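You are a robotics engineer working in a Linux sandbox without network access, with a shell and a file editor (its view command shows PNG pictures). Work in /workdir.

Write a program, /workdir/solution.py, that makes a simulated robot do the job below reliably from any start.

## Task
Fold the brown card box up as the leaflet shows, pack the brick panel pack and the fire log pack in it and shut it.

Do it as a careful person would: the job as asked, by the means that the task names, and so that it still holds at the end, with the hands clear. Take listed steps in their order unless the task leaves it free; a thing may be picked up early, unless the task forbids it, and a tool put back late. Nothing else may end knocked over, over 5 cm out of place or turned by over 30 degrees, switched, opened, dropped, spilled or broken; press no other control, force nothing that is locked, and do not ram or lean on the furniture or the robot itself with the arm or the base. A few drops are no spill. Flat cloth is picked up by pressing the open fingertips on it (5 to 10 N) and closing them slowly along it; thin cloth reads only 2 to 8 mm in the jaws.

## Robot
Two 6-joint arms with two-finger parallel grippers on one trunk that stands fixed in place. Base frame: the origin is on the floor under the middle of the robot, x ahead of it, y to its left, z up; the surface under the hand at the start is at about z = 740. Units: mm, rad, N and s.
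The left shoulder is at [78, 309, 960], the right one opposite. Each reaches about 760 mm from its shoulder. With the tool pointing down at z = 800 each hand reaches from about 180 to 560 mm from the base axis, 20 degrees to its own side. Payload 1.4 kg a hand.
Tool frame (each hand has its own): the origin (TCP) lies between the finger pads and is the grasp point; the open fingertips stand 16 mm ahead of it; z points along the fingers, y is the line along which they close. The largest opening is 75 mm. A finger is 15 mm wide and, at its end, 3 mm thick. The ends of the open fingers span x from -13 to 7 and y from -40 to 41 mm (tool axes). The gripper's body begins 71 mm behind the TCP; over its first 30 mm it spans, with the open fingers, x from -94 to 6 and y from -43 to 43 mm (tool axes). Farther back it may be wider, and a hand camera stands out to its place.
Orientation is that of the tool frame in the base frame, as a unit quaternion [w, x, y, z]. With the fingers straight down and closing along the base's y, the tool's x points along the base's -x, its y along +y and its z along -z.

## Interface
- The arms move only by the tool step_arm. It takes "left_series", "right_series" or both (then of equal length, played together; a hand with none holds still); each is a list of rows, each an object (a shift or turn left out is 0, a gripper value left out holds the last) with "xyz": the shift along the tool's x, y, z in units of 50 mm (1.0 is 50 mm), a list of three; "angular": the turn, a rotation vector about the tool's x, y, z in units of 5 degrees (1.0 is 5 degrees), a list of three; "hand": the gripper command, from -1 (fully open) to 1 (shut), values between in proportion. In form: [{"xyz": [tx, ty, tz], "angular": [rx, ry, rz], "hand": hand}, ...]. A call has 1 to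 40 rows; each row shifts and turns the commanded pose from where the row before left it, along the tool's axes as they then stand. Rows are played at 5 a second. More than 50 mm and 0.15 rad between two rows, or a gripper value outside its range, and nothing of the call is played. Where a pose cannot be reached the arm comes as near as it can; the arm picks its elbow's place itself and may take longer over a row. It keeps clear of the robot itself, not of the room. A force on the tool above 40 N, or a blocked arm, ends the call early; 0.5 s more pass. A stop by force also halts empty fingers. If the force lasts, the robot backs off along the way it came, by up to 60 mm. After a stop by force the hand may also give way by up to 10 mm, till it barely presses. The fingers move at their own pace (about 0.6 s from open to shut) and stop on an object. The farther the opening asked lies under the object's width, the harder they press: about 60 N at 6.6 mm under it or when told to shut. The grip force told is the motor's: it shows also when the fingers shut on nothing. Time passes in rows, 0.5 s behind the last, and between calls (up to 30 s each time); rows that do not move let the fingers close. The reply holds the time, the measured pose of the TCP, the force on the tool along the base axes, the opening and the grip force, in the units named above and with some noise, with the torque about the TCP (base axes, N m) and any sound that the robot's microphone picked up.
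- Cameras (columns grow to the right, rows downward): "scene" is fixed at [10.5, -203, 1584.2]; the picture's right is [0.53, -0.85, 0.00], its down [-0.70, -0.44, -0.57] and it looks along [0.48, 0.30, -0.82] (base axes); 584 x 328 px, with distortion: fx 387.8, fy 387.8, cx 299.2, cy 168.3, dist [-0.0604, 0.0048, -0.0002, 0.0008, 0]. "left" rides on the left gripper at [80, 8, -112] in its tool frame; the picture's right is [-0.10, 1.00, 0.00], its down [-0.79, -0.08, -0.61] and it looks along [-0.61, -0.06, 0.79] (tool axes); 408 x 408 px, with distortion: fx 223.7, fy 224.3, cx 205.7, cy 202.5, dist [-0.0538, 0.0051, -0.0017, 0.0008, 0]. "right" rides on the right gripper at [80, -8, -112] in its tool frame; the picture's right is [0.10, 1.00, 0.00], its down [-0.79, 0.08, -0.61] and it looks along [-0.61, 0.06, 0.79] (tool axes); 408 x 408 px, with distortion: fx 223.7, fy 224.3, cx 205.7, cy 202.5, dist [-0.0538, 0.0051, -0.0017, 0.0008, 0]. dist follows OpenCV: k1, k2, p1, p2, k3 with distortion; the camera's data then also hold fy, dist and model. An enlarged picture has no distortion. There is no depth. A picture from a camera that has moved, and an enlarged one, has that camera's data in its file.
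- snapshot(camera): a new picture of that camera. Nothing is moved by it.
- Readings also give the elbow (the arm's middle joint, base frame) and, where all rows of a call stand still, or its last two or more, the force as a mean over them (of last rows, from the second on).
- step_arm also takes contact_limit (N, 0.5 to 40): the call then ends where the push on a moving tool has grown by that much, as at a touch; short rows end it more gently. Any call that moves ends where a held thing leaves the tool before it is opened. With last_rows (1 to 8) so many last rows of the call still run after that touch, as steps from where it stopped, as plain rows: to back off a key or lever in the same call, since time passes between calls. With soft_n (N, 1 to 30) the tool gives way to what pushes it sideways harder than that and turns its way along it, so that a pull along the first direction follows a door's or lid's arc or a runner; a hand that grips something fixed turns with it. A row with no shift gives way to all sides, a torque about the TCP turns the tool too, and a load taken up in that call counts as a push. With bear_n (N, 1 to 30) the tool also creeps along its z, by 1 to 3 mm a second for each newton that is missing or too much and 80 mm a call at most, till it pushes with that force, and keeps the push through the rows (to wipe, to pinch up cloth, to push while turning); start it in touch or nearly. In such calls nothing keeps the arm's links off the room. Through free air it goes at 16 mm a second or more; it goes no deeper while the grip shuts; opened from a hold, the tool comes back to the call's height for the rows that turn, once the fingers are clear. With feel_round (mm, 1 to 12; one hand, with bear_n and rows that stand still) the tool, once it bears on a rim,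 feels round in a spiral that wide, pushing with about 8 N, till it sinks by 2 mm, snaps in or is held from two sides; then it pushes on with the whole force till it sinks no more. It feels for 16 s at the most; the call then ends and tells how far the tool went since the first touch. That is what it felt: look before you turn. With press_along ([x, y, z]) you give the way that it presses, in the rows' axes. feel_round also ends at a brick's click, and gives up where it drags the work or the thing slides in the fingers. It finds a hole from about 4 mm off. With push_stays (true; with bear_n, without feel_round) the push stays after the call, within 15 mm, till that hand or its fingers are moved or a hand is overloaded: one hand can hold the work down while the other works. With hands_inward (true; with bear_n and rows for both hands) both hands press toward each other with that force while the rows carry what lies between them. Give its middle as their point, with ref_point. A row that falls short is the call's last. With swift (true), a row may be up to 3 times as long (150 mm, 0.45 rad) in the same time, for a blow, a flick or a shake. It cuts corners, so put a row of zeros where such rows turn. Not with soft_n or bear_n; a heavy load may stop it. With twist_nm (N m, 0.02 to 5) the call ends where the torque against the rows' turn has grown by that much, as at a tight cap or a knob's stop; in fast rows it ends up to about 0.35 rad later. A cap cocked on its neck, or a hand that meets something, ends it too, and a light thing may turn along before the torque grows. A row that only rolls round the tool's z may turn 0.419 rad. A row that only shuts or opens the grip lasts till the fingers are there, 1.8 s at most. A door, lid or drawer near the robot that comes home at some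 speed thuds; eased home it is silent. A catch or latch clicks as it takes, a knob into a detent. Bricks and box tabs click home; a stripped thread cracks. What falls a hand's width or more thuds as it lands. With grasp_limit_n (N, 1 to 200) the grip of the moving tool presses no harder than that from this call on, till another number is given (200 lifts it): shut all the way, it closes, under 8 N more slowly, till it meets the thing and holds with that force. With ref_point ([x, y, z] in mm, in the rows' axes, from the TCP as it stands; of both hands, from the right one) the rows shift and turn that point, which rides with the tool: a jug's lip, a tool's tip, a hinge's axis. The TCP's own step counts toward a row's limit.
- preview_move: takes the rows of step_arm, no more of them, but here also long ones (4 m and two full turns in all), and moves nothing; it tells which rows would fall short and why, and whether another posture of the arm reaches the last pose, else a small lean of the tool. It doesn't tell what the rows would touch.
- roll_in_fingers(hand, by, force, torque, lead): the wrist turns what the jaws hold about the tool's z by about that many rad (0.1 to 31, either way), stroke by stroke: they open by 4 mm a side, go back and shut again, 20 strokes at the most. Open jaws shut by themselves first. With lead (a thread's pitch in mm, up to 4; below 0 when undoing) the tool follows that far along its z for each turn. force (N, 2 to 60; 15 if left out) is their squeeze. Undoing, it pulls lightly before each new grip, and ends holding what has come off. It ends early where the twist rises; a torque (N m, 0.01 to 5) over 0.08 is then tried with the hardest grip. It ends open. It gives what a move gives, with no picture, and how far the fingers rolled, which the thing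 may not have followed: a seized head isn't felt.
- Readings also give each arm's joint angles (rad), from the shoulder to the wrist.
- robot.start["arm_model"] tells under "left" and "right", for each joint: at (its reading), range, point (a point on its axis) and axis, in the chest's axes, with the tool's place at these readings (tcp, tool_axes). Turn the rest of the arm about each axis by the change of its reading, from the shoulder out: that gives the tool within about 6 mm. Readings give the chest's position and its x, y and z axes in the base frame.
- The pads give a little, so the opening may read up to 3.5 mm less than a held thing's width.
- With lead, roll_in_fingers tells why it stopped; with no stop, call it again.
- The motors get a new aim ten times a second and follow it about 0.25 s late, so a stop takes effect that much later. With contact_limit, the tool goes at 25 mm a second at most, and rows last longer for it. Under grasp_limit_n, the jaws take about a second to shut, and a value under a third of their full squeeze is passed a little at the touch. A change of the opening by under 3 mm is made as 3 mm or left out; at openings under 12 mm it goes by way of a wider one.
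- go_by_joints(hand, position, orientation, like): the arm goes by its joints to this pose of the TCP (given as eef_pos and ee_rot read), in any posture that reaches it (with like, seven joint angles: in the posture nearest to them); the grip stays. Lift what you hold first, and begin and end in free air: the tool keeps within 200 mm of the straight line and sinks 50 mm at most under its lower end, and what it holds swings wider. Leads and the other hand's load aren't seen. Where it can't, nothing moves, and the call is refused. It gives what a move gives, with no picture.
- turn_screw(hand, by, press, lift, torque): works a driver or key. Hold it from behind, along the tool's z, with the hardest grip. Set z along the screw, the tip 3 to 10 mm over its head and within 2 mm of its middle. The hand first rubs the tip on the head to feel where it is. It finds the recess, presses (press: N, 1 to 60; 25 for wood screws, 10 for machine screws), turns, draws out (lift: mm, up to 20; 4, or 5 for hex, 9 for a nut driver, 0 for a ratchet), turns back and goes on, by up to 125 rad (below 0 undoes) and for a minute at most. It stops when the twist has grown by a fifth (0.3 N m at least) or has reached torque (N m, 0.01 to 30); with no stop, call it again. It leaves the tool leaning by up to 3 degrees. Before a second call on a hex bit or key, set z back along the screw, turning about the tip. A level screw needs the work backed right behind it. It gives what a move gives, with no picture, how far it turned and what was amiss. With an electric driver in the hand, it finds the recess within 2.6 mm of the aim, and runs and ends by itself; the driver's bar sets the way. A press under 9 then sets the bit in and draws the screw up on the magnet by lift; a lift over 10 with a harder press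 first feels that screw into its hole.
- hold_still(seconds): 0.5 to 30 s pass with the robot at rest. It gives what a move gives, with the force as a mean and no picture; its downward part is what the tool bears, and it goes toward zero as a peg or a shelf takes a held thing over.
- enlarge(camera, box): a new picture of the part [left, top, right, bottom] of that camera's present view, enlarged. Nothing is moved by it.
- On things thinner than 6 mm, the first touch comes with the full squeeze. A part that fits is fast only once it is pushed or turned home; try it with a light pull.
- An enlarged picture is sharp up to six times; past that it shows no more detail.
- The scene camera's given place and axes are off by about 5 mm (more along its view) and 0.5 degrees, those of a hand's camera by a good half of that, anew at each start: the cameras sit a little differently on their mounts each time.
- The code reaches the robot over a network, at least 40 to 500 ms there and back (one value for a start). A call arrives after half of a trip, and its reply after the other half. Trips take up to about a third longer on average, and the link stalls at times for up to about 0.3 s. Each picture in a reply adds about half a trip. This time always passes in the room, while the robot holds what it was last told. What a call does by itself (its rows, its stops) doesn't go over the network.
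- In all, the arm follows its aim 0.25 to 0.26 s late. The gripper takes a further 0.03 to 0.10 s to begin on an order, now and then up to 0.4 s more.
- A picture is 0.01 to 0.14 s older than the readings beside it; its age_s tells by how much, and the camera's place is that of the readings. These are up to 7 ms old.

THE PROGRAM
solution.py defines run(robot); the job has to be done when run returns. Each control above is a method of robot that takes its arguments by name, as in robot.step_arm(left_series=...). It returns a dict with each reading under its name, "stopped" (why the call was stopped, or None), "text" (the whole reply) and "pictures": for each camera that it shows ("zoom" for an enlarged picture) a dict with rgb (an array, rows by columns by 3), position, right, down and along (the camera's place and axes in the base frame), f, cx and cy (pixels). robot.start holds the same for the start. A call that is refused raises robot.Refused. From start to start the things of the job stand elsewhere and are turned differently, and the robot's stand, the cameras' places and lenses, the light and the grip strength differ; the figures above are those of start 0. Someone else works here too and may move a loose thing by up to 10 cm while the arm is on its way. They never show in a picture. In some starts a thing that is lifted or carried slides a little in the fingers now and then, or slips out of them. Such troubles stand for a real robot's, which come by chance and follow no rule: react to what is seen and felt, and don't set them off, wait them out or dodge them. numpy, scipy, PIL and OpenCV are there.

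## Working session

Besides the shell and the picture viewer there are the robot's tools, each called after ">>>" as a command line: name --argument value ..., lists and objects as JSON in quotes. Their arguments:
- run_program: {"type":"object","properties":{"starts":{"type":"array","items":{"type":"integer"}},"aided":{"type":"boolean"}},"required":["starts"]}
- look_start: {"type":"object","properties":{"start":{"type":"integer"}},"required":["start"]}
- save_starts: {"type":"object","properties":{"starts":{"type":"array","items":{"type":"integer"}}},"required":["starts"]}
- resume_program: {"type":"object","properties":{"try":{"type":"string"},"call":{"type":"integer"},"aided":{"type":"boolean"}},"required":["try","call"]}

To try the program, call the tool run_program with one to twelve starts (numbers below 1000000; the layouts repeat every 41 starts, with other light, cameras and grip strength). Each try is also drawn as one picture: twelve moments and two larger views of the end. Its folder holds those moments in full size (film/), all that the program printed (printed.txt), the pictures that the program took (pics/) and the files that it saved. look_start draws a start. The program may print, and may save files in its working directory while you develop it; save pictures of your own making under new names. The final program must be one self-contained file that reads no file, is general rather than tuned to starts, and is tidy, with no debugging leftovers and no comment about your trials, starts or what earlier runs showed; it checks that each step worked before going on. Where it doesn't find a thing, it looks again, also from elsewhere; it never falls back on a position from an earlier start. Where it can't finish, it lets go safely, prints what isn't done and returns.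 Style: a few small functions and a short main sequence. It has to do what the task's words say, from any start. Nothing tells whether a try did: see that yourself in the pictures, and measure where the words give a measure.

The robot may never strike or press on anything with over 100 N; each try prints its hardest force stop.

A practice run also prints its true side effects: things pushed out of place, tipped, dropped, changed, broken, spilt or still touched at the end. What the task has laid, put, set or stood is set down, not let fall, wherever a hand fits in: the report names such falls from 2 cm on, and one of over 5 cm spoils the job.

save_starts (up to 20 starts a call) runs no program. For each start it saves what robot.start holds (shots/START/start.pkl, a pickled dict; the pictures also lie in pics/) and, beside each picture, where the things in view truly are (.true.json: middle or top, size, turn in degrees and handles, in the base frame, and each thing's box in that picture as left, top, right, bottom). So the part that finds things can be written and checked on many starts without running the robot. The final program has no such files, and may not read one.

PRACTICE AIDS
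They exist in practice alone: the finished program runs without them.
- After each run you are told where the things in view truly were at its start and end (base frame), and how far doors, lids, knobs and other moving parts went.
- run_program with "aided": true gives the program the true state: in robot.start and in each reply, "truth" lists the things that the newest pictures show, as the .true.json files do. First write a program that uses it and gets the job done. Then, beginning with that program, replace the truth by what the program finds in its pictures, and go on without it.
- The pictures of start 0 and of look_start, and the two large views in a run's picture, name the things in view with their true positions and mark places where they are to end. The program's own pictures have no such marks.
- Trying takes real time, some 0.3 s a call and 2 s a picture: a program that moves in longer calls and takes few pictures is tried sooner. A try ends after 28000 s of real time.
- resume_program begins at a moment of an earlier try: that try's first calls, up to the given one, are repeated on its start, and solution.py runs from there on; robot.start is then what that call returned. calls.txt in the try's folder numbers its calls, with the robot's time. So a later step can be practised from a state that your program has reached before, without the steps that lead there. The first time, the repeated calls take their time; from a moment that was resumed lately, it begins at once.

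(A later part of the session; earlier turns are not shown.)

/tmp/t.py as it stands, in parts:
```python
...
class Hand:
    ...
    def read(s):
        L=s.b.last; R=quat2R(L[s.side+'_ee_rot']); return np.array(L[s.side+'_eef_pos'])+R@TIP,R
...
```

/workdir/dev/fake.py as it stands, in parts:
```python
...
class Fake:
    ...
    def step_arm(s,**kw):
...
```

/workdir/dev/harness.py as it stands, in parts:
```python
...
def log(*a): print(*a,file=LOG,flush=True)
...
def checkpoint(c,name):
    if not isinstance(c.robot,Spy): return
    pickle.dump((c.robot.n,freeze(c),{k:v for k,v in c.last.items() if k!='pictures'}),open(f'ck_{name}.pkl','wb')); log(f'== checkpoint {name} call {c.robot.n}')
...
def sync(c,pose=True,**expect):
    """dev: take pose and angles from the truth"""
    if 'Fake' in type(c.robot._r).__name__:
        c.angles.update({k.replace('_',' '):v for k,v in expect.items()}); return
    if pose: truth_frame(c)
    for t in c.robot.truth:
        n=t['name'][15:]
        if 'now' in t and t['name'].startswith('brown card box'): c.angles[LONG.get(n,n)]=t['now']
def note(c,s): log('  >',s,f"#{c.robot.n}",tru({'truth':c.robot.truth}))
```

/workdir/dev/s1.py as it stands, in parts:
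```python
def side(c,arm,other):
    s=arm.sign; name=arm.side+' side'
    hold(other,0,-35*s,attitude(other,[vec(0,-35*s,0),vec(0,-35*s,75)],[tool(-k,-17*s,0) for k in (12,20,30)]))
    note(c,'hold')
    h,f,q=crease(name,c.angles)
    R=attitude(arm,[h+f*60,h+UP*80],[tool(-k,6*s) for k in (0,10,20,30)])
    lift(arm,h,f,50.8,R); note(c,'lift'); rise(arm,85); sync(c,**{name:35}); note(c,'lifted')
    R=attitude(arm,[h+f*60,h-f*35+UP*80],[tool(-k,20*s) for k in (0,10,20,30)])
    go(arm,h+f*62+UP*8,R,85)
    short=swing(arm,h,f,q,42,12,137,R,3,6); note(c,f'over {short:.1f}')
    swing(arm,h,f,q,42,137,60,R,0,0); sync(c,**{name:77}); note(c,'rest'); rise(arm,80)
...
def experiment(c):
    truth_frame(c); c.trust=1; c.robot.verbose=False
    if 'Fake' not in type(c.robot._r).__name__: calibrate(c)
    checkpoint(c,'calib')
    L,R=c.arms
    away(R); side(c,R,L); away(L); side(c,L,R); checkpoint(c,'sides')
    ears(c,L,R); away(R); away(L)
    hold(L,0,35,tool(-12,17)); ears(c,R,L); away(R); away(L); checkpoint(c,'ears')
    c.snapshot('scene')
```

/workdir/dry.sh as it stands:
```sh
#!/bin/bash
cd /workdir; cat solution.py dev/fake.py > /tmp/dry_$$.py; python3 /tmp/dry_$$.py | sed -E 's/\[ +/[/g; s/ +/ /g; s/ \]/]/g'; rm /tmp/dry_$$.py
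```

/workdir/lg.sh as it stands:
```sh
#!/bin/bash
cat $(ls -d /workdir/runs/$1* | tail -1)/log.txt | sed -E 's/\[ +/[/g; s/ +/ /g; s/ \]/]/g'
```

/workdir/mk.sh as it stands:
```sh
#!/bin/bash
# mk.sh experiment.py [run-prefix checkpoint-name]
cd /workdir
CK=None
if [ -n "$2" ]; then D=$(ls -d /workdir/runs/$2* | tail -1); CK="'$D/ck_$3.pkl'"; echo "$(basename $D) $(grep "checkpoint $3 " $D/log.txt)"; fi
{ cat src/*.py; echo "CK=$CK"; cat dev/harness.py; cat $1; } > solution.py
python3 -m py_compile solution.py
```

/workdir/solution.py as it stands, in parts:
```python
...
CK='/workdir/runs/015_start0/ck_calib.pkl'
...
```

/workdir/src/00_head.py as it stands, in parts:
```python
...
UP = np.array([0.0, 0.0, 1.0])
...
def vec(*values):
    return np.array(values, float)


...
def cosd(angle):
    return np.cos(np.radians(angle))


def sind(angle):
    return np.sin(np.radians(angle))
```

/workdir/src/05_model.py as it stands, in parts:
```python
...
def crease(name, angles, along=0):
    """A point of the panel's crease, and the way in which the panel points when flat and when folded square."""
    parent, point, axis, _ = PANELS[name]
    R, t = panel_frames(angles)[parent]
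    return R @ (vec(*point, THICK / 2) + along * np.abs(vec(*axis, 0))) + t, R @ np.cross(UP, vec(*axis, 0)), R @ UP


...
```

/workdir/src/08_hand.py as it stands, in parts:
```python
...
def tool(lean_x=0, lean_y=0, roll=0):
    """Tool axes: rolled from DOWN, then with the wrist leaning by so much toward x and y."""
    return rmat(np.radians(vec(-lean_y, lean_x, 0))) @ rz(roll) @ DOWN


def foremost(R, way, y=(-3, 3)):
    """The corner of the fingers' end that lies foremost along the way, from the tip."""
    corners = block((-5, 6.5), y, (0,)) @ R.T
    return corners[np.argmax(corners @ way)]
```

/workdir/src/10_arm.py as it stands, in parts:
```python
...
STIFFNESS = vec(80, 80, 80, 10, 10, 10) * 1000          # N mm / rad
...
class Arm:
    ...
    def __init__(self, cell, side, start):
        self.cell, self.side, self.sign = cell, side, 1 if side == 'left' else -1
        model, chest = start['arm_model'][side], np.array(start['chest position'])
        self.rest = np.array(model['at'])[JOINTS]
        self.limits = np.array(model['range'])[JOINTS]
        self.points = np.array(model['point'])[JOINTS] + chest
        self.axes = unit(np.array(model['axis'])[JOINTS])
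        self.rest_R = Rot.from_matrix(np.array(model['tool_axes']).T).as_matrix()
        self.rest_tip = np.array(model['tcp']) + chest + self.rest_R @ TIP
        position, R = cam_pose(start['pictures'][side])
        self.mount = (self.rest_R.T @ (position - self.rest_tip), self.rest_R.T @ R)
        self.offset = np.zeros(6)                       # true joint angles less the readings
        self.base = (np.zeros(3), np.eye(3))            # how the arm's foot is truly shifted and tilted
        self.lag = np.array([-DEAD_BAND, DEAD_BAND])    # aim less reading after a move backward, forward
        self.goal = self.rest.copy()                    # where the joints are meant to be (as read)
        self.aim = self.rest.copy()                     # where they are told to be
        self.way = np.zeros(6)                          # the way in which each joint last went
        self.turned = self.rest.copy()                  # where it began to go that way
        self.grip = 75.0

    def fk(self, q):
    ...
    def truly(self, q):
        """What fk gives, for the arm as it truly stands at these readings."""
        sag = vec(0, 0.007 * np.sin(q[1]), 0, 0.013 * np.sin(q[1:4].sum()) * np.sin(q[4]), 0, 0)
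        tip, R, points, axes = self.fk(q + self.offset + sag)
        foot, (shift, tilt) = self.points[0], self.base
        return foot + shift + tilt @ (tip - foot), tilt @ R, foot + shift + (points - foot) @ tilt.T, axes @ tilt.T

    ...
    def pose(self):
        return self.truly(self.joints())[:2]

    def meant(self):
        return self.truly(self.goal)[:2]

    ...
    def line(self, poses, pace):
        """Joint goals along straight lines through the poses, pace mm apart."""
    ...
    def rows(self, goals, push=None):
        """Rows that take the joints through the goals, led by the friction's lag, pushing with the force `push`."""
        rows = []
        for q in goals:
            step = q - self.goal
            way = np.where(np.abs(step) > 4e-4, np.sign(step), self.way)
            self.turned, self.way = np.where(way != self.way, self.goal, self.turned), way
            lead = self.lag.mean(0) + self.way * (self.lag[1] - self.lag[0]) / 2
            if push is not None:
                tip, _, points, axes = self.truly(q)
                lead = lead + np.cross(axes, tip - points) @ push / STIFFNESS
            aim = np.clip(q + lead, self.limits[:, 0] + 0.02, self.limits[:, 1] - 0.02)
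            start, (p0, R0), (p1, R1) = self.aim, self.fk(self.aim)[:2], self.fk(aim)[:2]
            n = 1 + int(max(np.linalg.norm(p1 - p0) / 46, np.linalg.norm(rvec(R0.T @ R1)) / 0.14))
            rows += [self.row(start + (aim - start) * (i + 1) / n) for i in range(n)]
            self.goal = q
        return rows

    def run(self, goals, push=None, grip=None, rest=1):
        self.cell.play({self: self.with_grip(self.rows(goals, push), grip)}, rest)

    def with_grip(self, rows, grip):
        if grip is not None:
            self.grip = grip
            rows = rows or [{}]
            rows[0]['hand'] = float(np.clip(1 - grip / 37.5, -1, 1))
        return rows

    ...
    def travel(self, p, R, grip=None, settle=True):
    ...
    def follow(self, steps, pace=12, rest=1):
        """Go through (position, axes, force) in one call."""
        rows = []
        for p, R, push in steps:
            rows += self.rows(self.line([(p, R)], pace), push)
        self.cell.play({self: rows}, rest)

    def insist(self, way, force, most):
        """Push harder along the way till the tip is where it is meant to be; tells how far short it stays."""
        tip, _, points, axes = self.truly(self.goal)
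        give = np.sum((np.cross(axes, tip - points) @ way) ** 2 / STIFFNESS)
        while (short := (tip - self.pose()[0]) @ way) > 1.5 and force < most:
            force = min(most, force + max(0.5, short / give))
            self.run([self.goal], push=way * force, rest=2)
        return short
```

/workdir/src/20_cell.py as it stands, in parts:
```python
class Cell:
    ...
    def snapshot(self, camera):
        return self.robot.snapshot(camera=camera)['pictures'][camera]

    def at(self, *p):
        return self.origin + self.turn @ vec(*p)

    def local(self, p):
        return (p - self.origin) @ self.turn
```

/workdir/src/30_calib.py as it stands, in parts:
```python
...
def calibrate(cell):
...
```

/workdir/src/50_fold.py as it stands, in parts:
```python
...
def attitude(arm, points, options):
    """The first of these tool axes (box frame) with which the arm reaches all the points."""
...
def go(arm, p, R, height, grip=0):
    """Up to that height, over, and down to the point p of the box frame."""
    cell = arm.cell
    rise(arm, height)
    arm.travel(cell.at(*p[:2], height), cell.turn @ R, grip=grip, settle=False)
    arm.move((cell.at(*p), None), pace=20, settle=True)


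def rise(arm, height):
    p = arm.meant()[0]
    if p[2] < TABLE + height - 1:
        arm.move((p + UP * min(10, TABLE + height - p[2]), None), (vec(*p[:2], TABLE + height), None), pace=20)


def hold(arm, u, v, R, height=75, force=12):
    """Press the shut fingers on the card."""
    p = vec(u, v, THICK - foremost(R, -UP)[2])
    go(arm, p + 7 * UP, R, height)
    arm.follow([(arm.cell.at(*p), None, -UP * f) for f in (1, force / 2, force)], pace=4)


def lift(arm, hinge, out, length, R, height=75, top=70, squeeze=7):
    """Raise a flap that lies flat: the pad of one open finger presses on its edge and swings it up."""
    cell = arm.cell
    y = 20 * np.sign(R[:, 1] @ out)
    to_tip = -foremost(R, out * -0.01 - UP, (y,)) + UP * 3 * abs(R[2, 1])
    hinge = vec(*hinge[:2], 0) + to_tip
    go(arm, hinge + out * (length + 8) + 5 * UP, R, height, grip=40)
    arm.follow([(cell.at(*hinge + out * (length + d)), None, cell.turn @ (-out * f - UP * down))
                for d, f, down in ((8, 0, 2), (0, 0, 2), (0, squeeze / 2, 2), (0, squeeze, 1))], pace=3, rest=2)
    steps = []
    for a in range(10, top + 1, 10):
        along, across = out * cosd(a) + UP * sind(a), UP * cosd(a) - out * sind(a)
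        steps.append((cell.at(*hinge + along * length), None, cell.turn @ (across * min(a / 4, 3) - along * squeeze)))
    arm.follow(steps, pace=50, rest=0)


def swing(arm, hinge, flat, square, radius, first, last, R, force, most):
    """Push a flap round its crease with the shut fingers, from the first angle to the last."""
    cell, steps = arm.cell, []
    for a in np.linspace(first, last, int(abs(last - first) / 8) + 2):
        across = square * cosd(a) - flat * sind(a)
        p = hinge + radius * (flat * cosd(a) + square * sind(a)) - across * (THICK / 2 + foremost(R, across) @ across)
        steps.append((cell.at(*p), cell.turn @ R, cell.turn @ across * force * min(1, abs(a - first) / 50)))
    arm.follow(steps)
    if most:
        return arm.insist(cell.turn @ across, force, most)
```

```bash
cd /workdir && python3 - <<'E'
s=open('src/10_arm.py').read()
a=s.index("        for q in goals:\n            step = q - self.goal"); b=s.index("            aim = np.clip(q + lead")
s=s[:a]+'''        for q in goals:
            tip, _, points, axes = self.truly(q)
            load = np.zeros(6) if push is None else np.cross(axes, tip - points) @ push / STIFFNESS
            step, strain = q - self.goal, load - self.load
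            way = np.where(np.abs(step) > 4e-4, np.sign(step), np.where(np.abs(strain) > 2e-3, np.sign(strain), self.way))
            self.turned, self.way, self.load = np.where(way != self.way, self.goal, self.turned), way, load
            lead = load + self.lag.mean(0) + way * (self.lag[1] - self.lag[0]) / 2
'''+s[b:]
s=s.replace("        self.grip = 75.0\n","        self.load = np.zeros(6)                         # how far its aim lies beyond its goal, to push\n        self.grip = 75.0\n")
open('src/10_arm.py','w').write(s)
s=open('src/50_fold.py').read()
s=s.replace("height=75, force=12","height=75, force=20")
a=s.index("def lift("); b=s.index("def swing(")
s=s[:a]+'''def lift(arm, hinge, out, length, R, height=75, top=70, squeeze=7):
    """Raise a flap that lies flat: the pad of one open finger presses on its edge and swings it up."""
    cell = arm.cell
    y = 20 * np.sign(R[:, 1] @ out)
    hinge = vec(*hinge[:2], 0) - foremost(R, -UP, (y,)) + UP * 3 * abs(R[2, 1])
    go(arm, hinge + out * (length + 5) + 5 * UP, R, height, grip=40)
    arm.follow([(cell.at(*hinge + out * (length + 5)), None, -UP * down) for down in (1, 5)], pace=3, rest=2)
    hinge[2] = cell.local(arm.pose()[0])[2]
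    log('   table', hinge[2], cell.local(arm.pose()[0]))
    for inward, down in ((4, 1.5), (2, 6), (squeeze, 3)):
        arm.follow([(cell.at(*hinge + out * length), None, cell.turn @ (-out * inward - UP * down))], pace=2, rest=2)
        log('   seat', cell.local(arm.pose()[0]) - hinge - out * length)
    steps = []
    for a in range(10, top + 1, 10):
        along, across = out * cosd(a) + UP * sind(a), UP * cosd(a) - out * sind(a)
        steps.append((cell.at(*hinge + along * length), None, cell.turn @ (across * min(a / 4, 3.5) - along * squeeze)))
    arm.follow(steps, pace=50, rest=0)
    end = cell.local(arm.pose()[0]) - hinge
    log('   end r %.1f a %.0f' % (np.hypot(end @ out, end[2]), np.degrees(np.arctan2(end[2], end @ out))))
    return (cell.local(arm.meant()[0]) - hinge - end) @ along < 10 and end @ out > 0


'''+s[b:]
open('src/50_fold.py','w').write(s)
s=open('dev/s1.py').read()
s=s.replace("""    lift(arm,h,f,50.8,R); note(c,'lift'); rise(arm,85); sync(c,**{name:35}); note(c,'lifted')
""","""    for _ in range(4):
        ok=lift(arm,h,f,50.8,R); note(c,f'lift {ok}'); rise(arm,85); sync(c,**{name:35})
        if ok: break
    assert c.angles[name]>15
""")
s=s.replace("    if 'Fake' not in type(c.robot._r).__name__: calibrate(c)\n    checkpoint(c,'calib')\n","    if 'Fake' not in type(c.robot._r).__name__ and not CK: calibrate(c); checkpoint(c,'calib')\n    for a in c.arms: a.__dict__.setdefault('load',np.zeros(6))\n")
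open('dev/s1.py','w').write(s)
E
./mk.sh dev/s1.py 015 calib && ./dry.sh | grep -v '^ [st]' | tail -4 | cut -c1-200
```

```text
015_start0 == checkpoint calib call 57
 > rest {}
 > right back ear over 0.6 {}
 > rest {}
== checkpoint ears call 131
```

>>> resume_program --try "015_start0" --call 57 --aided true

```text
start 0: the program ran to its end; ended at 292 s after 98 calls; force stops 0; side effects: none; picture: runs/017_start0/film.png
truly, at the start (base frame, mm): brown card box middle [400.0, 26.0, 741.0], turned -66.0 degrees; brick panel pack middle [437.0, -188.0, 748.0], turned -82.0 degrees; brown card box inside top [402.0, 27.0, 743.0], turned -66.0 degrees; fire log pack middle [567.0, -209.0, 748.0], turned -74.0 degrees; brass tie rod middle [555.0, -309.0, 836.0], turned 90.0 degrees; brown card box right front ear middle [359.0, -103.0, 741.0], turned to -0.0 degrees (shut 90.0, open 0.0); brown card box right side middle [441.0, -67.0, 741.0], turned to -0.0 degrees (shut 90.0, open 0.0); stair tread middle [532.0, -420.0, 773.0], turned 96.0 degrees; brown card box inner wall middle [265.0, -32.0, 741.0], turned to -0.0 degrees (shut 90.0, open 0.0); brown card box wall top middle [292.0, -21.0, 741.0], turned to -0.0 degrees (shut 90.0, open 0.0); stair tread middle [653.0, -307.0, 773.0], turned 84.0 degrees; brown card box front wall middle [318.0, -10.0, 741.0], turned to -0.0 degrees (shut 90.0, open 0.0); brown card box right back ear middle [523.0, -31.0, 741.0], turned to 0.0 degrees (shut 90.0, open 0.0); brown card box left back ear middle [441.0, 156.0, 741.0], turned to 0.0 degrees (shut 90.0, open 0.0); brown card box left lid wing middle [526.0, 181.0, 741.0], turned to 0.0 degrees (shut 90.0, open 0.0); brown card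 box back wall middle [483.0, 62.0, 741.0], turned to -0.0 degrees (shut 90.0, open 0.0)
truly, at the end (base frame, mm): brown card box middle [403.0, 28.0, 742.0], turned -67.0 degrees; brick panel pack middle [437.0, -188.0, 748.0], turned -82.0 degrees; brown card box inside top [405.0, 28.0, 743.0], turned -67.0 degrees; fire log pack middle [567.0, -209.0, 748.0], turned -74.0 degrees; brown card box left side middle [369.0, 108.0, 765.0], turned to 65.3 degrees (shut 90.0, open 0.0); brown card box left front ear middle [288.0, 69.0, 767.0], turned to 9.7 degrees (shut 90.0, open 0.0); brown card box right front ear middle [373.0, -63.0, 780.0], turned to 86.0 degrees (shut 90.0, open 0.0); brown card box left back ear middle [451.0, 143.0, 764.0], turned to -1.5 degrees (shut 90.0, open 0.0); brown card box inner wall middle [267.0, -29.0, 742.0], turned to 0.2 degrees (shut 90.0, open 0.0); brown card box right side middle [439.0, -59.0, 761.0], turned to 48.0 degrees (shut 90.0, open 0.0); brass tie rod middle [555.0, -309.0, 836.0], turned 90.0 degrees; brown card box wall top middle [294.0, -18.0, 742.0], turned to -0.0 degrees (shut 90.0, open 0.0); brown card box front wall middle [320.0, -7.0, 742.0], turned to 0.0 degrees (shut 90.0, open 0.0); brown card box left lid wing middle [531.0, 180.0, 742.0], turned to 0.0 degrees (shut 90.0, open 0.0); brown card box back wall middle [486.0, 62.0, 742.0], turned to -0.0 degrees (shut 90.0, open 0.0); brown card box lid middle [564.0, 95.0, 742.0], turned to -0.0 degrees (shut 90.0, open 0.0)
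truly, parts that move: brown card box right front ear turns from 90 (shut) to 0 (open) degrees: -0 at the start, -0.4 to 169.6 on the way, 86 at the end; brown card box right side turns from 90 (shut) to 0 (open) degrees: -0 at the start, -0 to 134.3 on the way, 48 at the end; brown card box inner wall turns from 90 (shut) to 0 (open) degrees: -0 at the start, -0 to 0.2 on the way, 0.2 at the end; brown card box wall top turns from 90 (shut) to 0 (open) degrees: -0 at the start, -0 to 0.1 on the way, -0 at the end; brown card box front wall turns from 90 (shut) to 0 (open) degrees: -0 at the start, -0 to -0 on the way, 0 at the end; brown card box right back ear turns from 90 (shut) to 0 (open) degrees: 0 at the start, -3.6 to 0 on the way, -1.4 at the end; brown card box left back ear turns from 90 (shut) to 0 (open) degrees: 0 at the start, -1.7 to 0 on the way, -1.5 at the end; brown card box left lid wing turns from 90 (shut) to 0 (open) degrees: 0 at the start, 0 to 0 on the way, 0 at the end
```

```bash
cd /workdir && ./lg.sh | cut -c1-300
```

```text
 > hold #63 box(400,26,741;24) 
 table -0.8234341079383967 [-7.4 -112.7 -0.8]
 seat [-1.2 2. 1.]
 seat [-2.1 0.2 -0.3]
 seat [-0.6 2.8 2.1]
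 end r 48.1 a 48
 > lift True #73 box(400,27,741;24) RS=44
 > over -0.4 #82 box(400,27,741;24) RS=134
 > rest #83 box(400,27,741;24) RS=71
 > hold #90 box(400,27,741;24) RS=71
 table 1.500377806309416 [-4.3 112.7 1.5]
 seat [1.1 -0.9 1.2]
 seat [0.7 -0.2 0.]
 seat [1.2 -3. 2.4]
 end r 50.2 a 55
 > lift True #100 box(400,27,741;24) LS=52 RS=71
 > over 0.5 #106 box(400,27,741;24) LB=-1 LF=-1 LS=135 RS=71
 > rest #107 box(400,27,741;24) LB=-1 LF=-1 LS=70 RS=71
== checkpoint sides call 108
 > left front ear over -10.1 #114 box(403,27,741;22) LB=-1 LF=10 LS=93 RS=71
 > rest #116 box(403,26,741;22) LB=-1 LF=10 LS=70 RS=71
 > left back ear over -8.4 #123 box(403,27,741;22) LB=-2 LF=10 LS=65 RS=71
 > rest #125 box(403,27,741;22) LB=-2 LF=10 LS=65 RS=71
 > right front ear over -12.6 #139 box(403,27,741;22) LB=-2 LF=10 LS=65 RF=170 RS=64
 > rest #141 box(403,27,741;22) LB=-2 LF=10 LS=65 RF=86 RS=56
 > right back ear over -3.9 #148 box(403,27,741;23) LB=-2 LF=10 LS=65 RB=-1 RF=86 RS=48
 > rest #150 box(403,27,741;23) LB=-2 LF=10 LS=65 RB=-1 RF=86 RS=48
== checkpoint ears call 154
```

```bash
cd /workdir && python3 - <<'E'
s=open('src/10_arm.py').read()
s=s.replace('''        """Go through (position, axes, force) in one call."""
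        rows = []
        for p, R, push in steps:
            rows += self.rows(self.line([(p, R)], pace), push)
''','''        """Go through (position, axes, force[, opening]) of the box frame in one call."""
        cell, rows = self.cell, []
        for p, R, push, *grip in steps:
            goals = self.line([(cell.at(*p), None if R is None else cell.turn @ R)], pace)
            rows += self.with_grip(self.rows(goals, cell.turn @ push), *grip)
''').replace("def with_grip(self, rows, grip):","def with_grip(self, rows, grip=None):")
s=s.replace('''        tip, _, points, axes = self.truly(self.goal)
        give =''','''        (tip, _, points, axes), way = self.truly(self.goal), self.cell.turn @ way
        give =''')
open('src/10_arm.py','w').write(s)
s=open('src/50_fold.py').read()
s=s.replace("(arm.cell.at(*p), None, -UP * f)","(p, None, -UP * f)")
s=s.replace("(cell.at(*hinge + out * (length + 5)), None, -UP * down)","(hinge + out * (length + 5), None, -UP * down)")
s=s.replace("""    log('   table', hinge[2], cell.local(arm.pose()[0]))
    for inward, down in ((4, 1.5), (2, 6), (squeeze, 3)):
        arm.follow([(cell.at(*hinge + out * length), None, cell.turn @ (-out * inward - UP * down))], pace=2, rest=2)
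        log('   seat', cell.local(arm.pose()[0]) - hinge - out * length)
""","""    for inward, down in ((4, 1.5), (2, 6), (squeeze, 6)):
        arm.follow([(hinge + out * length, None, -out * inward - UP * down)], pace=2, rest=2)
    seat = cell.local(arm.pose()[0]) - hinge - out * length
""")
s=s.replace("steps.append((cell.at(*hinge + along * length), None, cell.turn @ (across * min(a / 4, 3.5) - along * squeeze)))","steps.append((hinge + along * length, None, across * min(a / 4, 3.5) - along * squeeze))")
s=s.replace("log('   end r %.1f a %.0f' % (np.hypot(end @ out, end[2]), np.degrees(np.arctan2(end[2], end @ out))))","log('   seat', seat, 'end r %.1f a %.0f' % (np.hypot(end @ out, end[2]), np.degrees(np.arctan2(end[2], end @ out))))")
s=s.replace("steps.append((cell.at(*p), cell.turn @ R, cell.turn @ across * force * min(1, abs(a - first) / 50)))","steps.append((p, R, across * force * min(1, abs(a - first) / 50)))").replace("arm.insist(cell.turn @ across, force, most)","arm.insist(across, force, most)").replace("cell, steps = arm.cell, []","steps = []")
open('src/50_fold.py','w').write(s)
E
cat > dev/s2.py <<'E'
def away(arm):
    rise(arm,90); arm.travel(vec(300,230*arm.sign,900),tool(0,10*arm.sign),settle=False)
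def ear(c,arm,end):
    s=arm.sign; name=f'{arm.side} {end} ear'; side=arm.side+' side'
    front=end=='front'
    R=tool(-28,22*s,-35*s) if front else attitude(arm,[vec(105,s*60,70),vec(105,s*110,70)],[tool(-k,15*s,-25*s) for k in (0,5,10,15,20)])
    steps=[]
    for a in range(-40,(140 if front else 130)+1,10):
        h,f,q=crease(name,{side:75+8*cosd(a) if front else 72+18*cosd(a)},s*(91 if front else 105))
        t=q*cosd(a)-f*sind(a); p=h+38*(f*cosd(a)+q*sind(a))-t*(1.4+foremost(R,t)@t); p[2]=max(p[2],12)
        steps.append((p,R,t*1.5*np.clip(a/30,0,1)))
    go(arm,steps[0][0],R,80)
    for i in range(0,len(steps),5):
        arm.follow(steps[i:i+5]); note(c,f'{name} {-40+10*min(i+4,len(steps)-1)} e{c.local(arm.pose()[0])-c.local(arm.meant()[0])}')
    arm.follow([(p,R,0*UP) for p,R,_ in steps[::-1][:9]]); rise(arm,85); sync(c,**{name:70}); note(c,'rest')
def front(c,arm,other):
    s=arm.sign
    hold(other,35,-25*s,attitude(other,[vec(35,-25*s,0),vec(35,-25*s,80)],[tool(10,-k*s,90*s) for k in (15,20,25,30)]),height=85); note(c,'hold'); checkpoint(c,'holdF')
    R=tool(-6,10*s,-90*s)
    for _ in range(3):
        ok=lift(arm,vec(-118,0,0),vec(-1,0,0),52,R,top=60); note(c,f'lift {ok}'); rise(arm,90); sync(c,top=15,inner=15); note(c,'rest')
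        if ok: break
    c.snapshot(other.side); c.snapshot('scene')
    R=lambda k:tool(-k,10*s,-90*s)
    go(arm,vec(-182,0,10),R(25),90); checkpoint(c,'under')
    F=lambda f,a:f*vec(cosd(a),0,sind(a))
    for seg in ([(-160,18,25,F(1,60)),(-135,35,25,F(2,50))],[(-110,55,22,F(2,30)),(-90,68,20,F(2.5,10))],[(-65,72,15,F(3,0)),(-45,74,12,F(3.5,-25))],[(-28,68,8,F(4,-55)),(-19,54,5,F(4,-85))]):
        arm.follow([(vec(u,0,z),R(k),f) for u,z,k,f in seg]); sync(c,False,front=80,top=40,inner=40); note(c,f'{seg[-1][:2]} e{c.local(arm.pose()[0])-c.local(arm.meant()[0])}')
    c.snapshot('scene'); checkpoint(c,'over')
    for a in (0,20,40,60,75,85):
        pad=vec(-57+38*cosd(a)+1.4*sind(a),0,52.4-38*sind(a)+1.4*cosd(a)); g=pad[0]+69
        arm.follow([(pad-vec(g/2,0,0),R(0),-UP*4*cosd(a),g)],rest=2); note(c,f'{a} w{c.last[arm.side+"_gripper_width"]} e{c.local(arm.pose()[0])-c.local(arm.meant()[0])}')
    for N in (15,30,60):
        c.last=c.robot.step_arm(**{arm.side+'_series':[{'hand':1},{},{},{},{}]},grasp_limit_n=N); arm.grip=0; note(c,f'pinch {N} w{c.last[arm.side+"_gripper_width"]}')
    arm.run([arm.goal],grip=30,rest=3); note(c,'open'); rise(arm,90); note(c,'up'); c.snapshot('scene'); c.snapshot(arm.side)
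def experiment(c):
    c.robot.verbose=False; L,R=c.arms
    if 'sides' in CK:
        ear(c,L,'front'); ear(c,L,'back'); away(R); away(L)
        hold(L,0,35,tool(-12,17)); ear(c,R,'front'); ear(c,R,'back'); away(R); away(L); checkpoint(c,'ears'); c.snapshot('scene')
    front(c,R,L); away(R); away(L); checkpoint(c,'front')
E
./mk.sh dev/s2.py 017 sides && ./dry.sh | grep -v '{}$' | cut -c1-200
```

```text
017_start0 == checkpoint sides call 108
== checkpoint ears call 159
 > hold {'left-left back ear': 9}
== checkpoint holdF call 167
 seat [-0. -0. -0.] end r 52.2 a 60
 > lift True {'left-left back ear': 9}
 > rest {'left-left back ear': 9}
== checkpoint under call 179
 > (-135, 35) e[-0.2 0.7 0.] {'left-left back ear': 9}
 > (-90, 68) e[-0. 0.9 0.3] {'left-left back ear': 9}
 > (-45, 74) e[-0. 1. 0.3] {'hands': 26, 'left-left back ear': 9}
 > (-19, 54) e[0. 1. 0.3] {'hands': -9, 'left-left back ear': 9}
== checkpoint over call 184
 > 0 w50.0 e[1. -1.4 -0.2] {'hands': -6, 'left-left back ear': 9}
 > 20 w48.2 e[0.5 -1.6 0.3] {'hands': 2, 'left-left back ear': 9}
 > 40 w42.0 e[0.5 -1.6 0.3] {'hands': 9, 'left-left back ear': 9, 'right-inner': 10}
 > 60 w32.2 e[0.5 -1.6 0.3] {'hands': 15, 'left-left back ear': 9, 'right-inner': 2}
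 > 75 w23.2 e[0.3 -1.6 -0.2] {'hands': 19, 'left-left back ear': 9, 'right-inner': 0}
 > 85 w16.7 e[0.3 -1.6 -0.2] {'hands': 22, 'left-left back ear': 9, 'right-inner': 1}
 > open {'hands': 22, 'left-left back ear': 9, 'right-inner': 1}
 > up {'hands': 3, 'left-left back ear': 9, 'right-inner': 7}
== checkpoint front call 200
```

```bash
cd /workdir && sed -i 's/\[tool(10,-k\*s,90\*s) for k in (15,20,25,30)\]/[tool(8,-k*s,90*s) for k in (25,30)]/; s/R=lambda k:tool(-k,10\*s,-90\*s)/R=lambda k:tool(-k,20*s,-90*s)/; s/(-28,68,8,/(-28,68,12,/; s/(-19,54,5,/(-19,54,10,/; s/hold(other,35,-25\*s,attitude(other,\[vec(35,-25\*s,0),vec(35,-25\*s,80)\]/hold(other,32,-25*s,attitude(other,[vec(35,-25*s,0),vec(35,-25*s,80)]/' dev/s2.py && ./mk.sh dev/s2.py 017 sides && ./dry.sh | grep -v '{}$' | cut -c1-200 | sed -n '2,3p;9,14p'
```

```text
017_start0 == checkpoint sides call 108
 > hold {'left-left back ear': 10}
== checkpoint holdF call 167
 > (-90, 68) e[-0. 0.8 0.3] {'left-left back ear': 10}
 > (-45, 74) e[-0. 0.9 0.3] {'hands': 29, 'left-left back ear': 10}
 > (-19, 54) e[-0. 1. 0.3] {'hands': 1, 'left-left back ear': 10}
== checkpoint over call 184
 > 0 w50.0 e[-0. 0.9 0.2] {'hands': 0, 'left-left back ear': 10}
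 > 20 w48.2 e[0.1 -0.9 0.2] {'hands': 0, 'left-left back ear': 10}
```

>>> resume_program --try "017_start0" --call 108 --aided true

```text
start 0: the program ran to its end; ended at 436 s after 133 calls; force stops 0; side effects: none; picture: runs/018_start0/film.png
truly, at the start (base frame, mm): brown card box middle [400.0, 26.0, 741.0], turned -66.0 degrees; brick panel pack middle [437.0, -188.0, 748.0], turned -82.0 degrees; brown card box inside top [402.0, 27.0, 743.0], turned -66.0 degrees; fire log pack middle [567.0, -209.0, 748.0], turned -74.0 degrees; brass tie rod middle [555.0, -309.0, 836.0], turned 90.0 degrees; brown card box right front ear middle [359.0, -103.0, 741.0], turned to -0.0 degrees (shut 90.0, open 0.0); brown card box right side middle [441.0, -67.0, 741.0], turned to -0.0 degrees (shut 90.0, open 0.0); stair tread middle [532.0, -420.0, 773.0], turned 96.0 degrees; brown card box inner wall middle [265.0, -32.0, 741.0], turned to -0.0 degrees (shut 90.0, open 0.0); brown card box wall top middle [292.0, -21.0, 741.0], turned to -0.0 degrees (shut 90.0, open 0.0); stair tread middle [653.0, -307.0, 773.0], turned 84.0 degrees; brown card box front wall middle [318.0, -10.0, 741.0], turned to -0.0 degrees (shut 90.0, open 0.0); brown card box right back ear middle [523.0, -31.0, 741.0], turned to 0.0 degrees (shut 90.0, open 0.0); brown card box left back ear middle [441.0, 156.0, 741.0], turned to 0.0 degrees (shut 90.0, open 0.0); brown card box left lid wing middle [526.0, 181.0, 741.0], turned to 0.0 degrees (shut 90.0, open 0.0); brown card box back wall middle [483.0, 62.0, 741.0], turned to -0.0 degrees (shut 90.0, open 0.0)
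truly, at the end (base frame, mm): brown card box middle [355.0, 114.0, 742.0], turned -71.0 degrees; brick panel pack middle [437.0, -188.0, 748.0], turned -82.0 degrees; brown card box inside top [356.0, 114.0, 743.0], turned -71.0 degrees; fire log pack middle [567.0, -209.0, 748.0], turned -74.0 degrees; brown card box left side middle [325.0, 200.0, 762.0], turned to 54.4 degrees (shut 90.0, open 0.0); brown card box left front ear middle [240.0, 172.0, 762.0], turned to -1.2 degrees (shut 90.0, open 0.0); brown card box left back ear middle [409.0, 230.0, 762.0], turned to -1.3 degrees (shut 90.0, open 0.0); brown card box front wall middle [270.0, 85.0, 742.0], turned to -0.0 degrees (shut 90.0, open 0.0); brown card box back wall middle [439.0, 143.0, 742.0], turned to 0.0 degrees (shut 90.0, open 0.0); brown card box wall top middle [242.0, 75.0, 741.0], turned to 0.0 degrees (shut 90.0, open 0.0); brown card box right side middle [382.0, 34.0, 766.0], turned to 71.5 degrees (shut 90.0, open 0.0); brown card box inner wall middle [215.0, 66.0, 742.0], turned to 0.0 degrees (shut 90.0, open 0.0); brass tie rod middle [555.0, -309.0, 836.0], turned 90.0 degrees; brown card box left lid wing middle [493.0, 257.0, 742.0], turned to 0.0 degrees (shut 90.0, open 0.0); brown card box right front ear middle [297.0, 5.0, 766.0], turned to 1.4 degrees (shut 90.0, open 0.0); brown card box right back ear middle [466.0, 63.0, 766.0], turned to 1.4 degrees (shut 90.0, open 0.0)
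truly, parts that move: brown card box right front ear turns from 90 (shut) to 0 (open) degrees: -0 at the start, -0.4 to 1.5 on the way, 1.4 at the end; brown card box right side turns from 90 (shut) to 0 (open) degrees: -0 at the start, -0 to 134.3 on the way, 71.5 at the end; brown card box inner wall turns from 90 (shut) to 0 (open) degrees: -0 at the start, -0 to -0 on the way, 0 at the end; brown card box wall top turns from 90 (shut) to 0 (open) degrees: -0 at the start, -0 to -0 on the way, 0 at the end; brown card box front wall turns from 90 (shut) to 0 (open) degrees: -0 at the start, -0 to -0 on the way, -0 at the end; brown card box right back ear turns from 90 (shut) to 0 (open) degrees: 0 at the start, -0.4 to 3.1 on the way, 1.4 at the end; brown card box left back ear turns from 90 (shut) to 0 (open) degrees: 0 at the start, -1.4 to 0 on the way, -1.3 at the end; brown card box left lid wing turns from 90 (shut) to 0 (open) degrees: 0 at the start, 0 to 0 on the way, 0 at the end
```

```bash
cd /workdir && ./lg.sh | cut -c1-300
```

```text
#110 195s L[-86.6 106.4 76.4] e[0.6 0.2 64.4] box(400,27,741;24) LB=-1 LF=-1 LS=70 RS=71 left hand out of reach, approached as far as the arm can: row 1 (row 1: the arm would meet the robot's body; short by 15.0 mm and 0.017 rad)
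#111 196s L[-86.3 106. 75.9] e[0.9 -0.3 63.9] box(400,27,741;24) LB=-1 LF=-1 LS=70 RS=71 left hand out of reach, approached as far as the arm can: row 1 (row 1: the arm would meet the robot's body; short by 10.0 mm and 0.017 rad)
#112 197s L[-86.3 106. 75.9] e[0.9 -0.3 63.9] box(400,27,741;24) LB=-1 LF=-1 LS=70 RS=71 left hand out of reach, approached as far as the arm can: row 1 (row 1: the arm would meet the robot's body; short by 3.0 mm and 0.0 rad)
 > left front ear 0 e[1.2 -7.6 65.] #115 box(400,27,741;24) LB=-1 LF=-1 LS=70 RS=71
 > left front ear 50 e[9.7 -16.5 72.9] #116 box(400,27,741;24) LB=-1 LF=-1 LS=70 RS=71
 > left front ear 100 e[11. -7.7 69.8] #117 box(400,27,741;24) LB=-1 LF=-1 LS=70 RS=71
 > left front ear 140 e[7.4 -0.4 72.4] #118 box(400,27,741;24) LB=-1 LF=-1 LS=70 RS=71
 > rest #120 box(400,27,741;24) LB=-1 LF=-1 LS=70 RS=71
 > left back ear 0 e[0.1 -11.1 68.7] #127 box(400,27,741;24) LB=-1 LF=-1 LS=70 RS=71
 > left back ear 50 e[0. -19.1 77.7] #128 box(400,27,741;24) LB=-1 LF=-1 LS=70 RS=71
 > left back ear 100 e[-8.2 -7.4 69.4] #129 box(400,27,741;24) LB=-1 LF=-1 LS=70 RS=71
 > left back ear 130 e[-7.4 -3.1 68.3] #130 box(400,27,741;24) LB=-1 LF=-1 LS=70 RS=71
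 > rest #132 box(400,27,741;24) LB=-1 LF=-1 LS=70 RS=71
 > right front ear 0 e[2.5 1.1 3.] #150 box(385,40,742;20) LB=-1 LF=-1 LS=49 RS=71
 > right front ear 50 e[8.4 4.7 4.6] #151 box(386,63,742;16) LB=-1 LF=-1 LS=54 RF=2 RS=72
 > right front ear 100 e[12.2 -0.8 4.6] #152 box(393,77,742;16) LB=-1 LF=-1 LS=54 RF=1 RS=72
 > right front ear 140 e[5.3 -7.9 -0.5] #153 box(393,77,742;16) LB=-1 LF=-1 LS=54 RF=1 RS=72
 > rest #155 box(393,77,742;16) LB=-1 LF=-1 LS=54 RF=1 RS=72
 > right back ear 0 e[-0.9 -0.2 -0.4] #162 box(387,86,742;17) LB=-1 LF=-1 LS=54 RB=3 RF=1 RS=72
 > right back ear 50 e[-4.3 7.3 -3.8] #163 box(364,110,742;20) LB=-1 LF=-1 LS=54 RB=3 RF=1 RS=72
 > right back ear 100 e[-13.7 -0.5 -8.3] #164 box(355,114,742;19) LB=-1 LF=-1 LS=54 RB=1 RF=1 RS=72
 > right back ear 130 e[-11.5 -6.6 -8.5] #165 box(355,114,742;19) LB=-1 LF=-1 LS=54 RB=1 RF=1 RS=72
 > rest #167 box(355,114,742;19) LB=-1 LF=-1 LS=54 RB=1 RF=1 RS=72
== checkpoint ears call 171
 > hold #179 box(355,114,742;19) LB=-1 LF=-1 LS=54 RB=1 RF=1 RS=72
== checkpoint holdF call 179
#180 323s R[-151.3 -6.3 72.9] e[3.8 -12.5 -2.1] w39.9 box(355,114,742;19) LB=-1 LF=-1 LS=54 RB=1 RF=1 RS=72 stops so far: 1 | stopped in row 23 (right hand): the arm was blocked (arm near the robot's body); the commanded pose is now the measured one
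#181 324s R[-156.4 -14.2 66.9] e[-1.2 -20.5 58.4] w39.9 box(355,114,742;19) LB=-1 LF=-1 LS=54 RB=1 RF=1 RS=72 right hand out of reach, approached as far as the arm can: row 1 (row 1: the arm would meet the robot's body; short by 7.0 mm and 0.017 rad) | stops so far: 1
#182 325s R[-155.3 -12.9 66.9] e[-0.1 -19.1 58.4] w39.9 box(355,114,742;19) LB=-1 LF=-1 LS=54 RB=1 RF=1 RS=72 right hand out of reach, approached as far as the arm can: row 1 (row 1: the arm would meet the robot's body; short by 12.0 mm and 0.035 rad) | stops so far: 1
#183 326s R[-155.5 -13. 66.5] e[-0.3 -19.3 58.] w39.9 box(355,114,742;19) LB=-1 LF=-1 LS=54 RB=1 RF=1 RS=72 stops so far: 1
#184 327s R[-156.1 -13.9 65.3] e[-1. -20.1 56.8] w39.9 box(355,114,742;19) LB=-1 LF=-1 LS=54 RB=1 RF=1 RS=72 stops so far: 1
#185 328s R[-155.8 -13.5 65.3] e[-0.6 -19.7 56.8] w39.9 box(355,114,742;19) LB=-1 LF=-1 LS=54 RB=1 RF=1 RS=72 stops so far: 1
#186 329s R[-154.8 -13.4 65.4] e[0.4 -19.6 61.9] w39.9 box(355,114,742;19) LB=-1 LF=-1 LS=54 RB=1 RF=1 RS=72 right hand out of reach, approached as far as the arm can: row 1 (row 1: the arm would meet the robot's body; short by 10.0 mm and 0.052 rad) | stops so far: 1
#187 337s R[-92.3 -9.2 160.4] e[57.8 -15.4 95.] w39.9 box(355,114,742;19) LB=-1 LF=-1 LS=54 RB=1 RF=1 RS=72 stops so far: 1
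#188 339s R[-136. -12.1 128.3] e[14.2 -18.4 62.9] w39.9 box(355,114,742;19) LB=-1 LF=-1 LS=54 RB=1 RF=1 RS=72 stops so far: 1
#189 340s R[-78.7 -11.2 157.2] e[71.4 -17.5 91.8] w39.9 box(355,114,742;19) LB=-1 LF=-1 LS=54 RB=1 RF=1 RS=72 stops so far: 1
#190 342s R[-60.6 -16.2 196.2] e[63.6 -22.4 85.8] w39.9 box(355,114,742;19) LB=-1 LF=-1 LS=54 RB=1 RF=1 RS=72 stops so far: 1
 seat [71.4 -17.5 91.8] end r 136.1 a 106
 > lift False #190 box(355,114,742;19) LB=-1 LF=-1 LS=54 RB=1 RF=1 RS=72
 > rest #190 box(355,114,742;19) LB=-1 LF=-1 LS=54 RB=1 RF=1 RS=72
#191 344s R[-128.3 -5.2 161.1] e[26.9 -11.4 86.1] w39.9 box(355,114,742;19) LB=-1 LF=-1 LS=54 RB=1 RF=1 RS=72 stops so far: 1
#192 346s R[-130.9 -6.2 87.9] e[24.3 -12.4 79.4] w39.9 box(355,114,742;19) LB=-1 LF=-1 LS=54 RB=1 RF=1 RS=72 stops so far: 1
#193 347s R[-135. -1. 86.5] e[20.2 -7.3 78.] w39.9 box(355,114,742;19) LB=-1 LF=-1 LS=54 RB=1 RF=1 RS=72 stops so far: 1
#194 348s R[-137.1 0.6 85.3] e[18. -5.6 76.8] w39.9 box(355,114,742;19) LB=-1 LF=-1 LS=54 RB=1 RF=1 RS=72 stops so far: 1
#195 349s R[-137.9 1.3 85.2] e[17.3 -4.9 76.7] w39.9 box(355,114,742;19) LB=-1 LF=-1 LS=54 RB=1 RF=1 RS=72 stops so far: 1
#196 351s R[-137.9 1.3 85.2] e[17.3 -4.9 76.7] w39.9 box(355,114,742;19) LB=-1 LF=-1 LS=54 RB=1 RF=1 RS=72 stops so far: 1
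#197 352s R[-148.9 -6.2 71.2] e[6.3 -12.4 67.7] w39.9 box(355,114,742;19) LB=-1 LF=-1 LS=54 RB=1 RF=1 RS=72 stops so far: 1
#198 361s R[-94.4 -5.2 166.1] e[55.8 -11.4 94.9] w39.9 box(355,114,742;19) LB=-1 LF=-1 LS=54 RB=1 RF=1 RS=72 stops so far: 1
#199 362s R[-136.9 -7.8 139.] e[13.3 -14. 67.8] w39.9 box(355,114,742;19) LB=-1 LF=-1 LS=54 RB=1 RF=1 RS=72 stops so far: 1
#200 364s R[-79.3 -6.5 164.9] e[70.9 -12.7 93.7] w39.9 box(355,114,742;19) LB=-1 LF=-1 LS=54 RB=1 RF=1 RS=72 stops so far: 1
#201 366s R[-62.2 -12.8 202.8] e[62. -19. 86.6] w39.9 box(355,114,742;19) LB=-1 LF=-1 LS=54 RB=1 RF=1 RS=72 stops so far: 1
 seat [70.9 -12.7 93.7] end r 136.4 a 105
 > lift False #201 box(355,114,742;19) LB=-1 LF=-1 LS=54 RB=1 RF=1 RS=72
 > rest #201 box(355,114,742;19) LB=-1 LF=-1 LS=54 RB=1 RF=1 RS=72
#202 368s R[-130.6 -0.6 162.3] e[24.5 -6.8 87.3] w39.9 box(355,114,742;19) LB=-1 LF=-1 LS=54 RB=1 RF=1 RS=72 stops so far: 1
#203 369s R[-132.1 -1.9 88.3] e[23.1 -8.1 79.8] w39.9 box(355,114,742;19) LB=-1 LF=-1 LS=54 RB=1 RF=1 RS=72 stops so far: 1
#204 370s R[-135.1 3.3 87.4] e[20.1 -2.9 78.8] w39.9 box(355,114,742;19) LB=-1 LF=-1 LS=54 RB=1 RF=1 RS=72 stops so far: 1
#205 372s R[-135.3 3.6 87.3] e[19.9 -2.7 78.8] w39.9 box(355,114,742;19) LB=-1 LF=-1 LS=54 RB=1 RF=1 RS=72 stops so far: 1
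#206 373s R[-135.5 3.3 87.1] e[19.7 -2.9 78.6] w39.9 box(355,114,742;19) LB=-1 LF=-1 LS=54 RB=1 RF=1 RS=72 stops so far: 1
#207 374s R[-135.8 3.6 87.1] e[19.4 -2.7 78.5] w39.9 box(355,114,742;19) LB=-1 LF=-1 LS=54 RB=1 RF=1 RS=72 stops so far: 1
#208 376s R[-147.5 -5.5 70.] e[7.6 -11.7 66.5] w39.9 box(355,114,742;19) LB=-1 LF=-1 LS=54 RB=1 RF=1 RS=72 stops so far: 1
#209 384s R[-93.7 -3.4 170.6] e[56.4 -9.7 100.6] w39.9 box(355,114,742;19) LB=-1 LF=-1 LS=54 RB=1 RF=1 RS=72 stops so far: 1
#210 386s R[-134.9 -7.6 136.7] e[15.3 -13.8 66.7] w39.9 box(355,114,742;19) LB=-1 LF=-1 LS=54 RB=1 RF=1 RS=72 stops so far: 1
#211 387s R[-79. -4.4 165.6] e[71.2 -10.7 95.6] w39.9 box(355,114,742;19) LB=-1 LF=-1 LS=54 RB=1 RF=1 RS=72 stops so far: 1
#212 389s R[-62.4 -12.5 204.1] e[61.8 -18.7 89.] w39.9 box(355,114,742;19) LB=-1 LF=-1 LS=54 RB=1 RF=1 RS=72 stops so far: 1
 seat [71.2 -10.7 95.6] end r 138.8 a 105
 > lift False #212 box(355,114,742;19) LB=-1 LF=-1 LS=54 RB=1 RF=1 RS=72
 > rest #212 box(355,114,742;19) LB=-1 LF=-1 LS=54 RB=1 RF=1 RS=72
#215 392s R[-161.1 -2. 180.7] e[20.9 -2. 90.7] box(355,114,742;19) LB=-1 LF=-1 LS=54 RB=1 RF=1 RS=72 stops so far: 1
#216 394s R[-161.9 -4.6 91.1] e[20.1 -4.6 81.1] box(355,114,742;19) LB=-1 LF=-1 LS=54 RB=1 RF=1 RS=72 stops so far: 1
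#217 395s R[-162.8 -2.2 90.3] e[19.2 -2.2 80.3] box(355,114,742;19) LB=-1 LF=-1 LS=54 RB=1 RF=1 RS=72 stops so far: 1
#218 396s R[-162.8 -2.2 90.3] e[19.2 -2.2 80.3] box(355,114,742;19) LB=-1 LF=-1 LS=54 RB=1 RF=1 RS=72 stops so far: 1
#219 398s R[-162.8 -2.2 90.3] e[19.2 -2.2 80.3] box(355,114,742;19) LB=-1 LF=-1 LS=54 RB=1 RF=1 RS=72 stops so far: 1
#220 399s R[-162.8 -2.2 90.3] e[19.2 -2.2 80.3] box(355,114,742;19) LB=-1 LF=-1 LS=54 RB=1 RF=1 RS=72 stops so far: 1
== checkpoint under call 220
#221 401s R[-87.8 -3.7 142.3] e[47.2 -3.7 107.3] box(355,114,742;19) LB=-1 LF=-1 LS=54 RB=1 RF=1 RS=72 stops so far: 1
 > (-135, 35) e[47.2 -3.7 107.3] #221 box(355,114,742;19) LB=-1 LF=-1 LS=54 RB=1 RF=1 RS=72
#222 403s R[-45.5 -19.5 168.5] e[44.5 -19.5 100.5] box(355,114,742;19) LB=-1 LF=-1 LS=54 RB=1 RF=1 RS=72 stops so far: 1
 > (-90, 68) e[44.5 -19.5 100.5] #222 box(355,114,742;19) LB=-1 LF=-1 LS=54 RB=1 RF=1 RS=72
#223 405s R[0.5 -31.7 170.5] e[45.5 -31.7 96.5] box(355,114,742;19) LB=-1 LF=-1 LS=54 RB=1 RF=1 RS=72 stops so far: 1
 > (-45, 74) e[45.5 -31.7 96.5] #223 box(355,114,742;19) LB=-1 LF=-1 LS=54 RB=1 RF=1 RS=72
#224 406s R[-2.8 -37.1 130.1] e[16.2 -37.1 76.1] box(355,114,742;19) LB=-1 LF=-1 LS=54 RB=1 RF=1 RS=72 stops so far: 1
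 > (-19, 54) e[16.2 -37.1 76.1] #224 box(355,114,742;19) LB=-1 LF=-1 LS=54 RB=1 RF=1 RS=72
== checkpoint over call 225
#226 408s R[-26. -30. 133.9] e[18. -30. 80.1] w50.4 box(355,114,742;19) LB=-1 LF=-1 LS=54 RB=1 RF=1 RS=72 stops so far: 1
 > 0 w50.4 e[18. -30. 80.1] #226 box(355,114,742;19) LB=-1 LF=-1 LS=54 RB=1 RF=1 RS=72
#227 410s R[-36.1 -16.6 117.5] e[8.8 -16.6 76.8] w47.6 box(355,114,742;19) LB=-1 LF=-1 LS=54 RB=1 RF=1 RS=72 stops so far: 1
 > 20 w47.6 e[8.8 -16.6 76.8] #227 box(355,114,742;19) LB=-1 LF=-1 LS=54 RB=1 RF=1 RS=72
#228 411s R[-36.6 -18.2 105.7] e[11.4 -18.2 76.7] w41.6 box(355,114,742;19) LB=-1 LF=-1 LS=54 RB=1 RF=1 RS=72 stops so far: 1
 > 40 w41.6 e[11.4 -18.2 76.7] #228 box(355,114,742;19) LB=-1 LF=-1 LS=54 RB=1 RF=1 RS=72
#229 413s R[-38.2 -17.1 98.6] e[14.7 -17.1 78.4] w32.5 box(355,114,742;19) LB=-1 LF=-1 LS=54 RB=1 RF=1 RS=72 stops so far: 1
 > 60 w32.5 e[14.7 -17.1 78.4] #229 box(355,114,742;19) LB=-1 LF=-1 LS=54 RB=1 RF=1 RS=72
#230 414s R[-37.1 -12.3 107.4] e[20.3 -12.3 91.4] w23.4 box(355,114,742;19) LB=-1 LF=-1 LS=54 RB=1 RF=1 RS=72 stops so far: 1
 > 75 w23.4 e[20.3 -12.3 91.4] #230 box(355,114,742;19) LB=-1 LF=-1 LS=54 RB=1 RF=1 RS=72
#231 415s R[-37.2 -10.1 108.1] e[23.5 -10.1 93.4] w16.4 box(355,114,742;19) LB=-1 LF=-1 LS=54 RB=1 RF=1 RS=72 stops so far: 1
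 > 85 w16.4 e[23.5 -10.1 93.4] #231 box(355,114,742;19) LB=-1 LF=-1 LS=54 RB=1 RF=1 RS=72
#232 417s R[-37.6 -10.1 107.8] e[23.1 -10.1 93.1] w0.0 box(355,114,742;19) LB=-1 LF=-1 LS=54 RB=1 RF=1 RS=72 stops so far: 1
 > pinch 15 w0.0 #232 box(355,114,742;19) LB=-1 LF=-1 LS=54 RB=1 RF=1 RS=72
#233 419s R[-37.6 -10.1 107.8] e[23.1 -10.1 93.1] box(355,114,742;19) LB=-1 LF=-1 LS=54 RB=1 RF=1 RS=72 stops so far: 1
 > pinch 30 w0.0 #233 box(355,114,742;19) LB=-1 LF=-1 LS=54 RB=1 RF=1 RS=72
#234 421s R[-37.3 -9.9 108.3] e[23.3 -9.8 93.6] box(355,114,742;19) LB=-1 LF=-1 LS=54 RB=1 RF=1 RS=72 stops so far: 1
 > pinch 60 w0.0 #234 box(355,114,742;19) LB=-1 LF=-1 LS=54 RB=1 RF=1 RS=72
#235 422s R[-37.6 -10. 108.4] e[23.1 -10. 93.7] w30.1 box(355,114,742;19) LB=-1 LF=-1 LS=54 RB=1 RF=1 RS=72 stops so far: 1
 > open #235 box(355,114,742;19) LB=-1 LF=-1 LS=54 RB=1 RF=1 RS=72
#236 424s R[-28.3 -25.1 190.8] e[32.4 -25.1 100.8] w30.1 box(355,114,742;19) LB=-1 LF=-1 LS=54 RB=1 RF=1 RS=72 stops so far: 1
 > up #236 box(355,114,742;19) LB=-1 LF=-1 LS=54 RB=1 RF=1 RS=72
#239 430s R[-193. -315.3 228.6] e[-29. -8. 68.6] w30.1 box(355,114,742;19) LB=-1 LF=-1 LS=54 RB=1 RF=1 RS=72 stops so far: 1
#240 432s L[45.7 13.9 171.6] e[13.7 -11.2 81.6] box(355,114,742;19) LB=-1 LF=-1 LS=54 RB=1 RF=1 RS=72 stops so far: 1
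#241 436s L[-11.5 123.9 231.1] e[2.8 -3.7 71.1] box(355,114,742;19) LB=-1 LF=-1 LS=54 RB=1 RF=1 RS=72 stops so far: 1
== checkpoint front call 241
```

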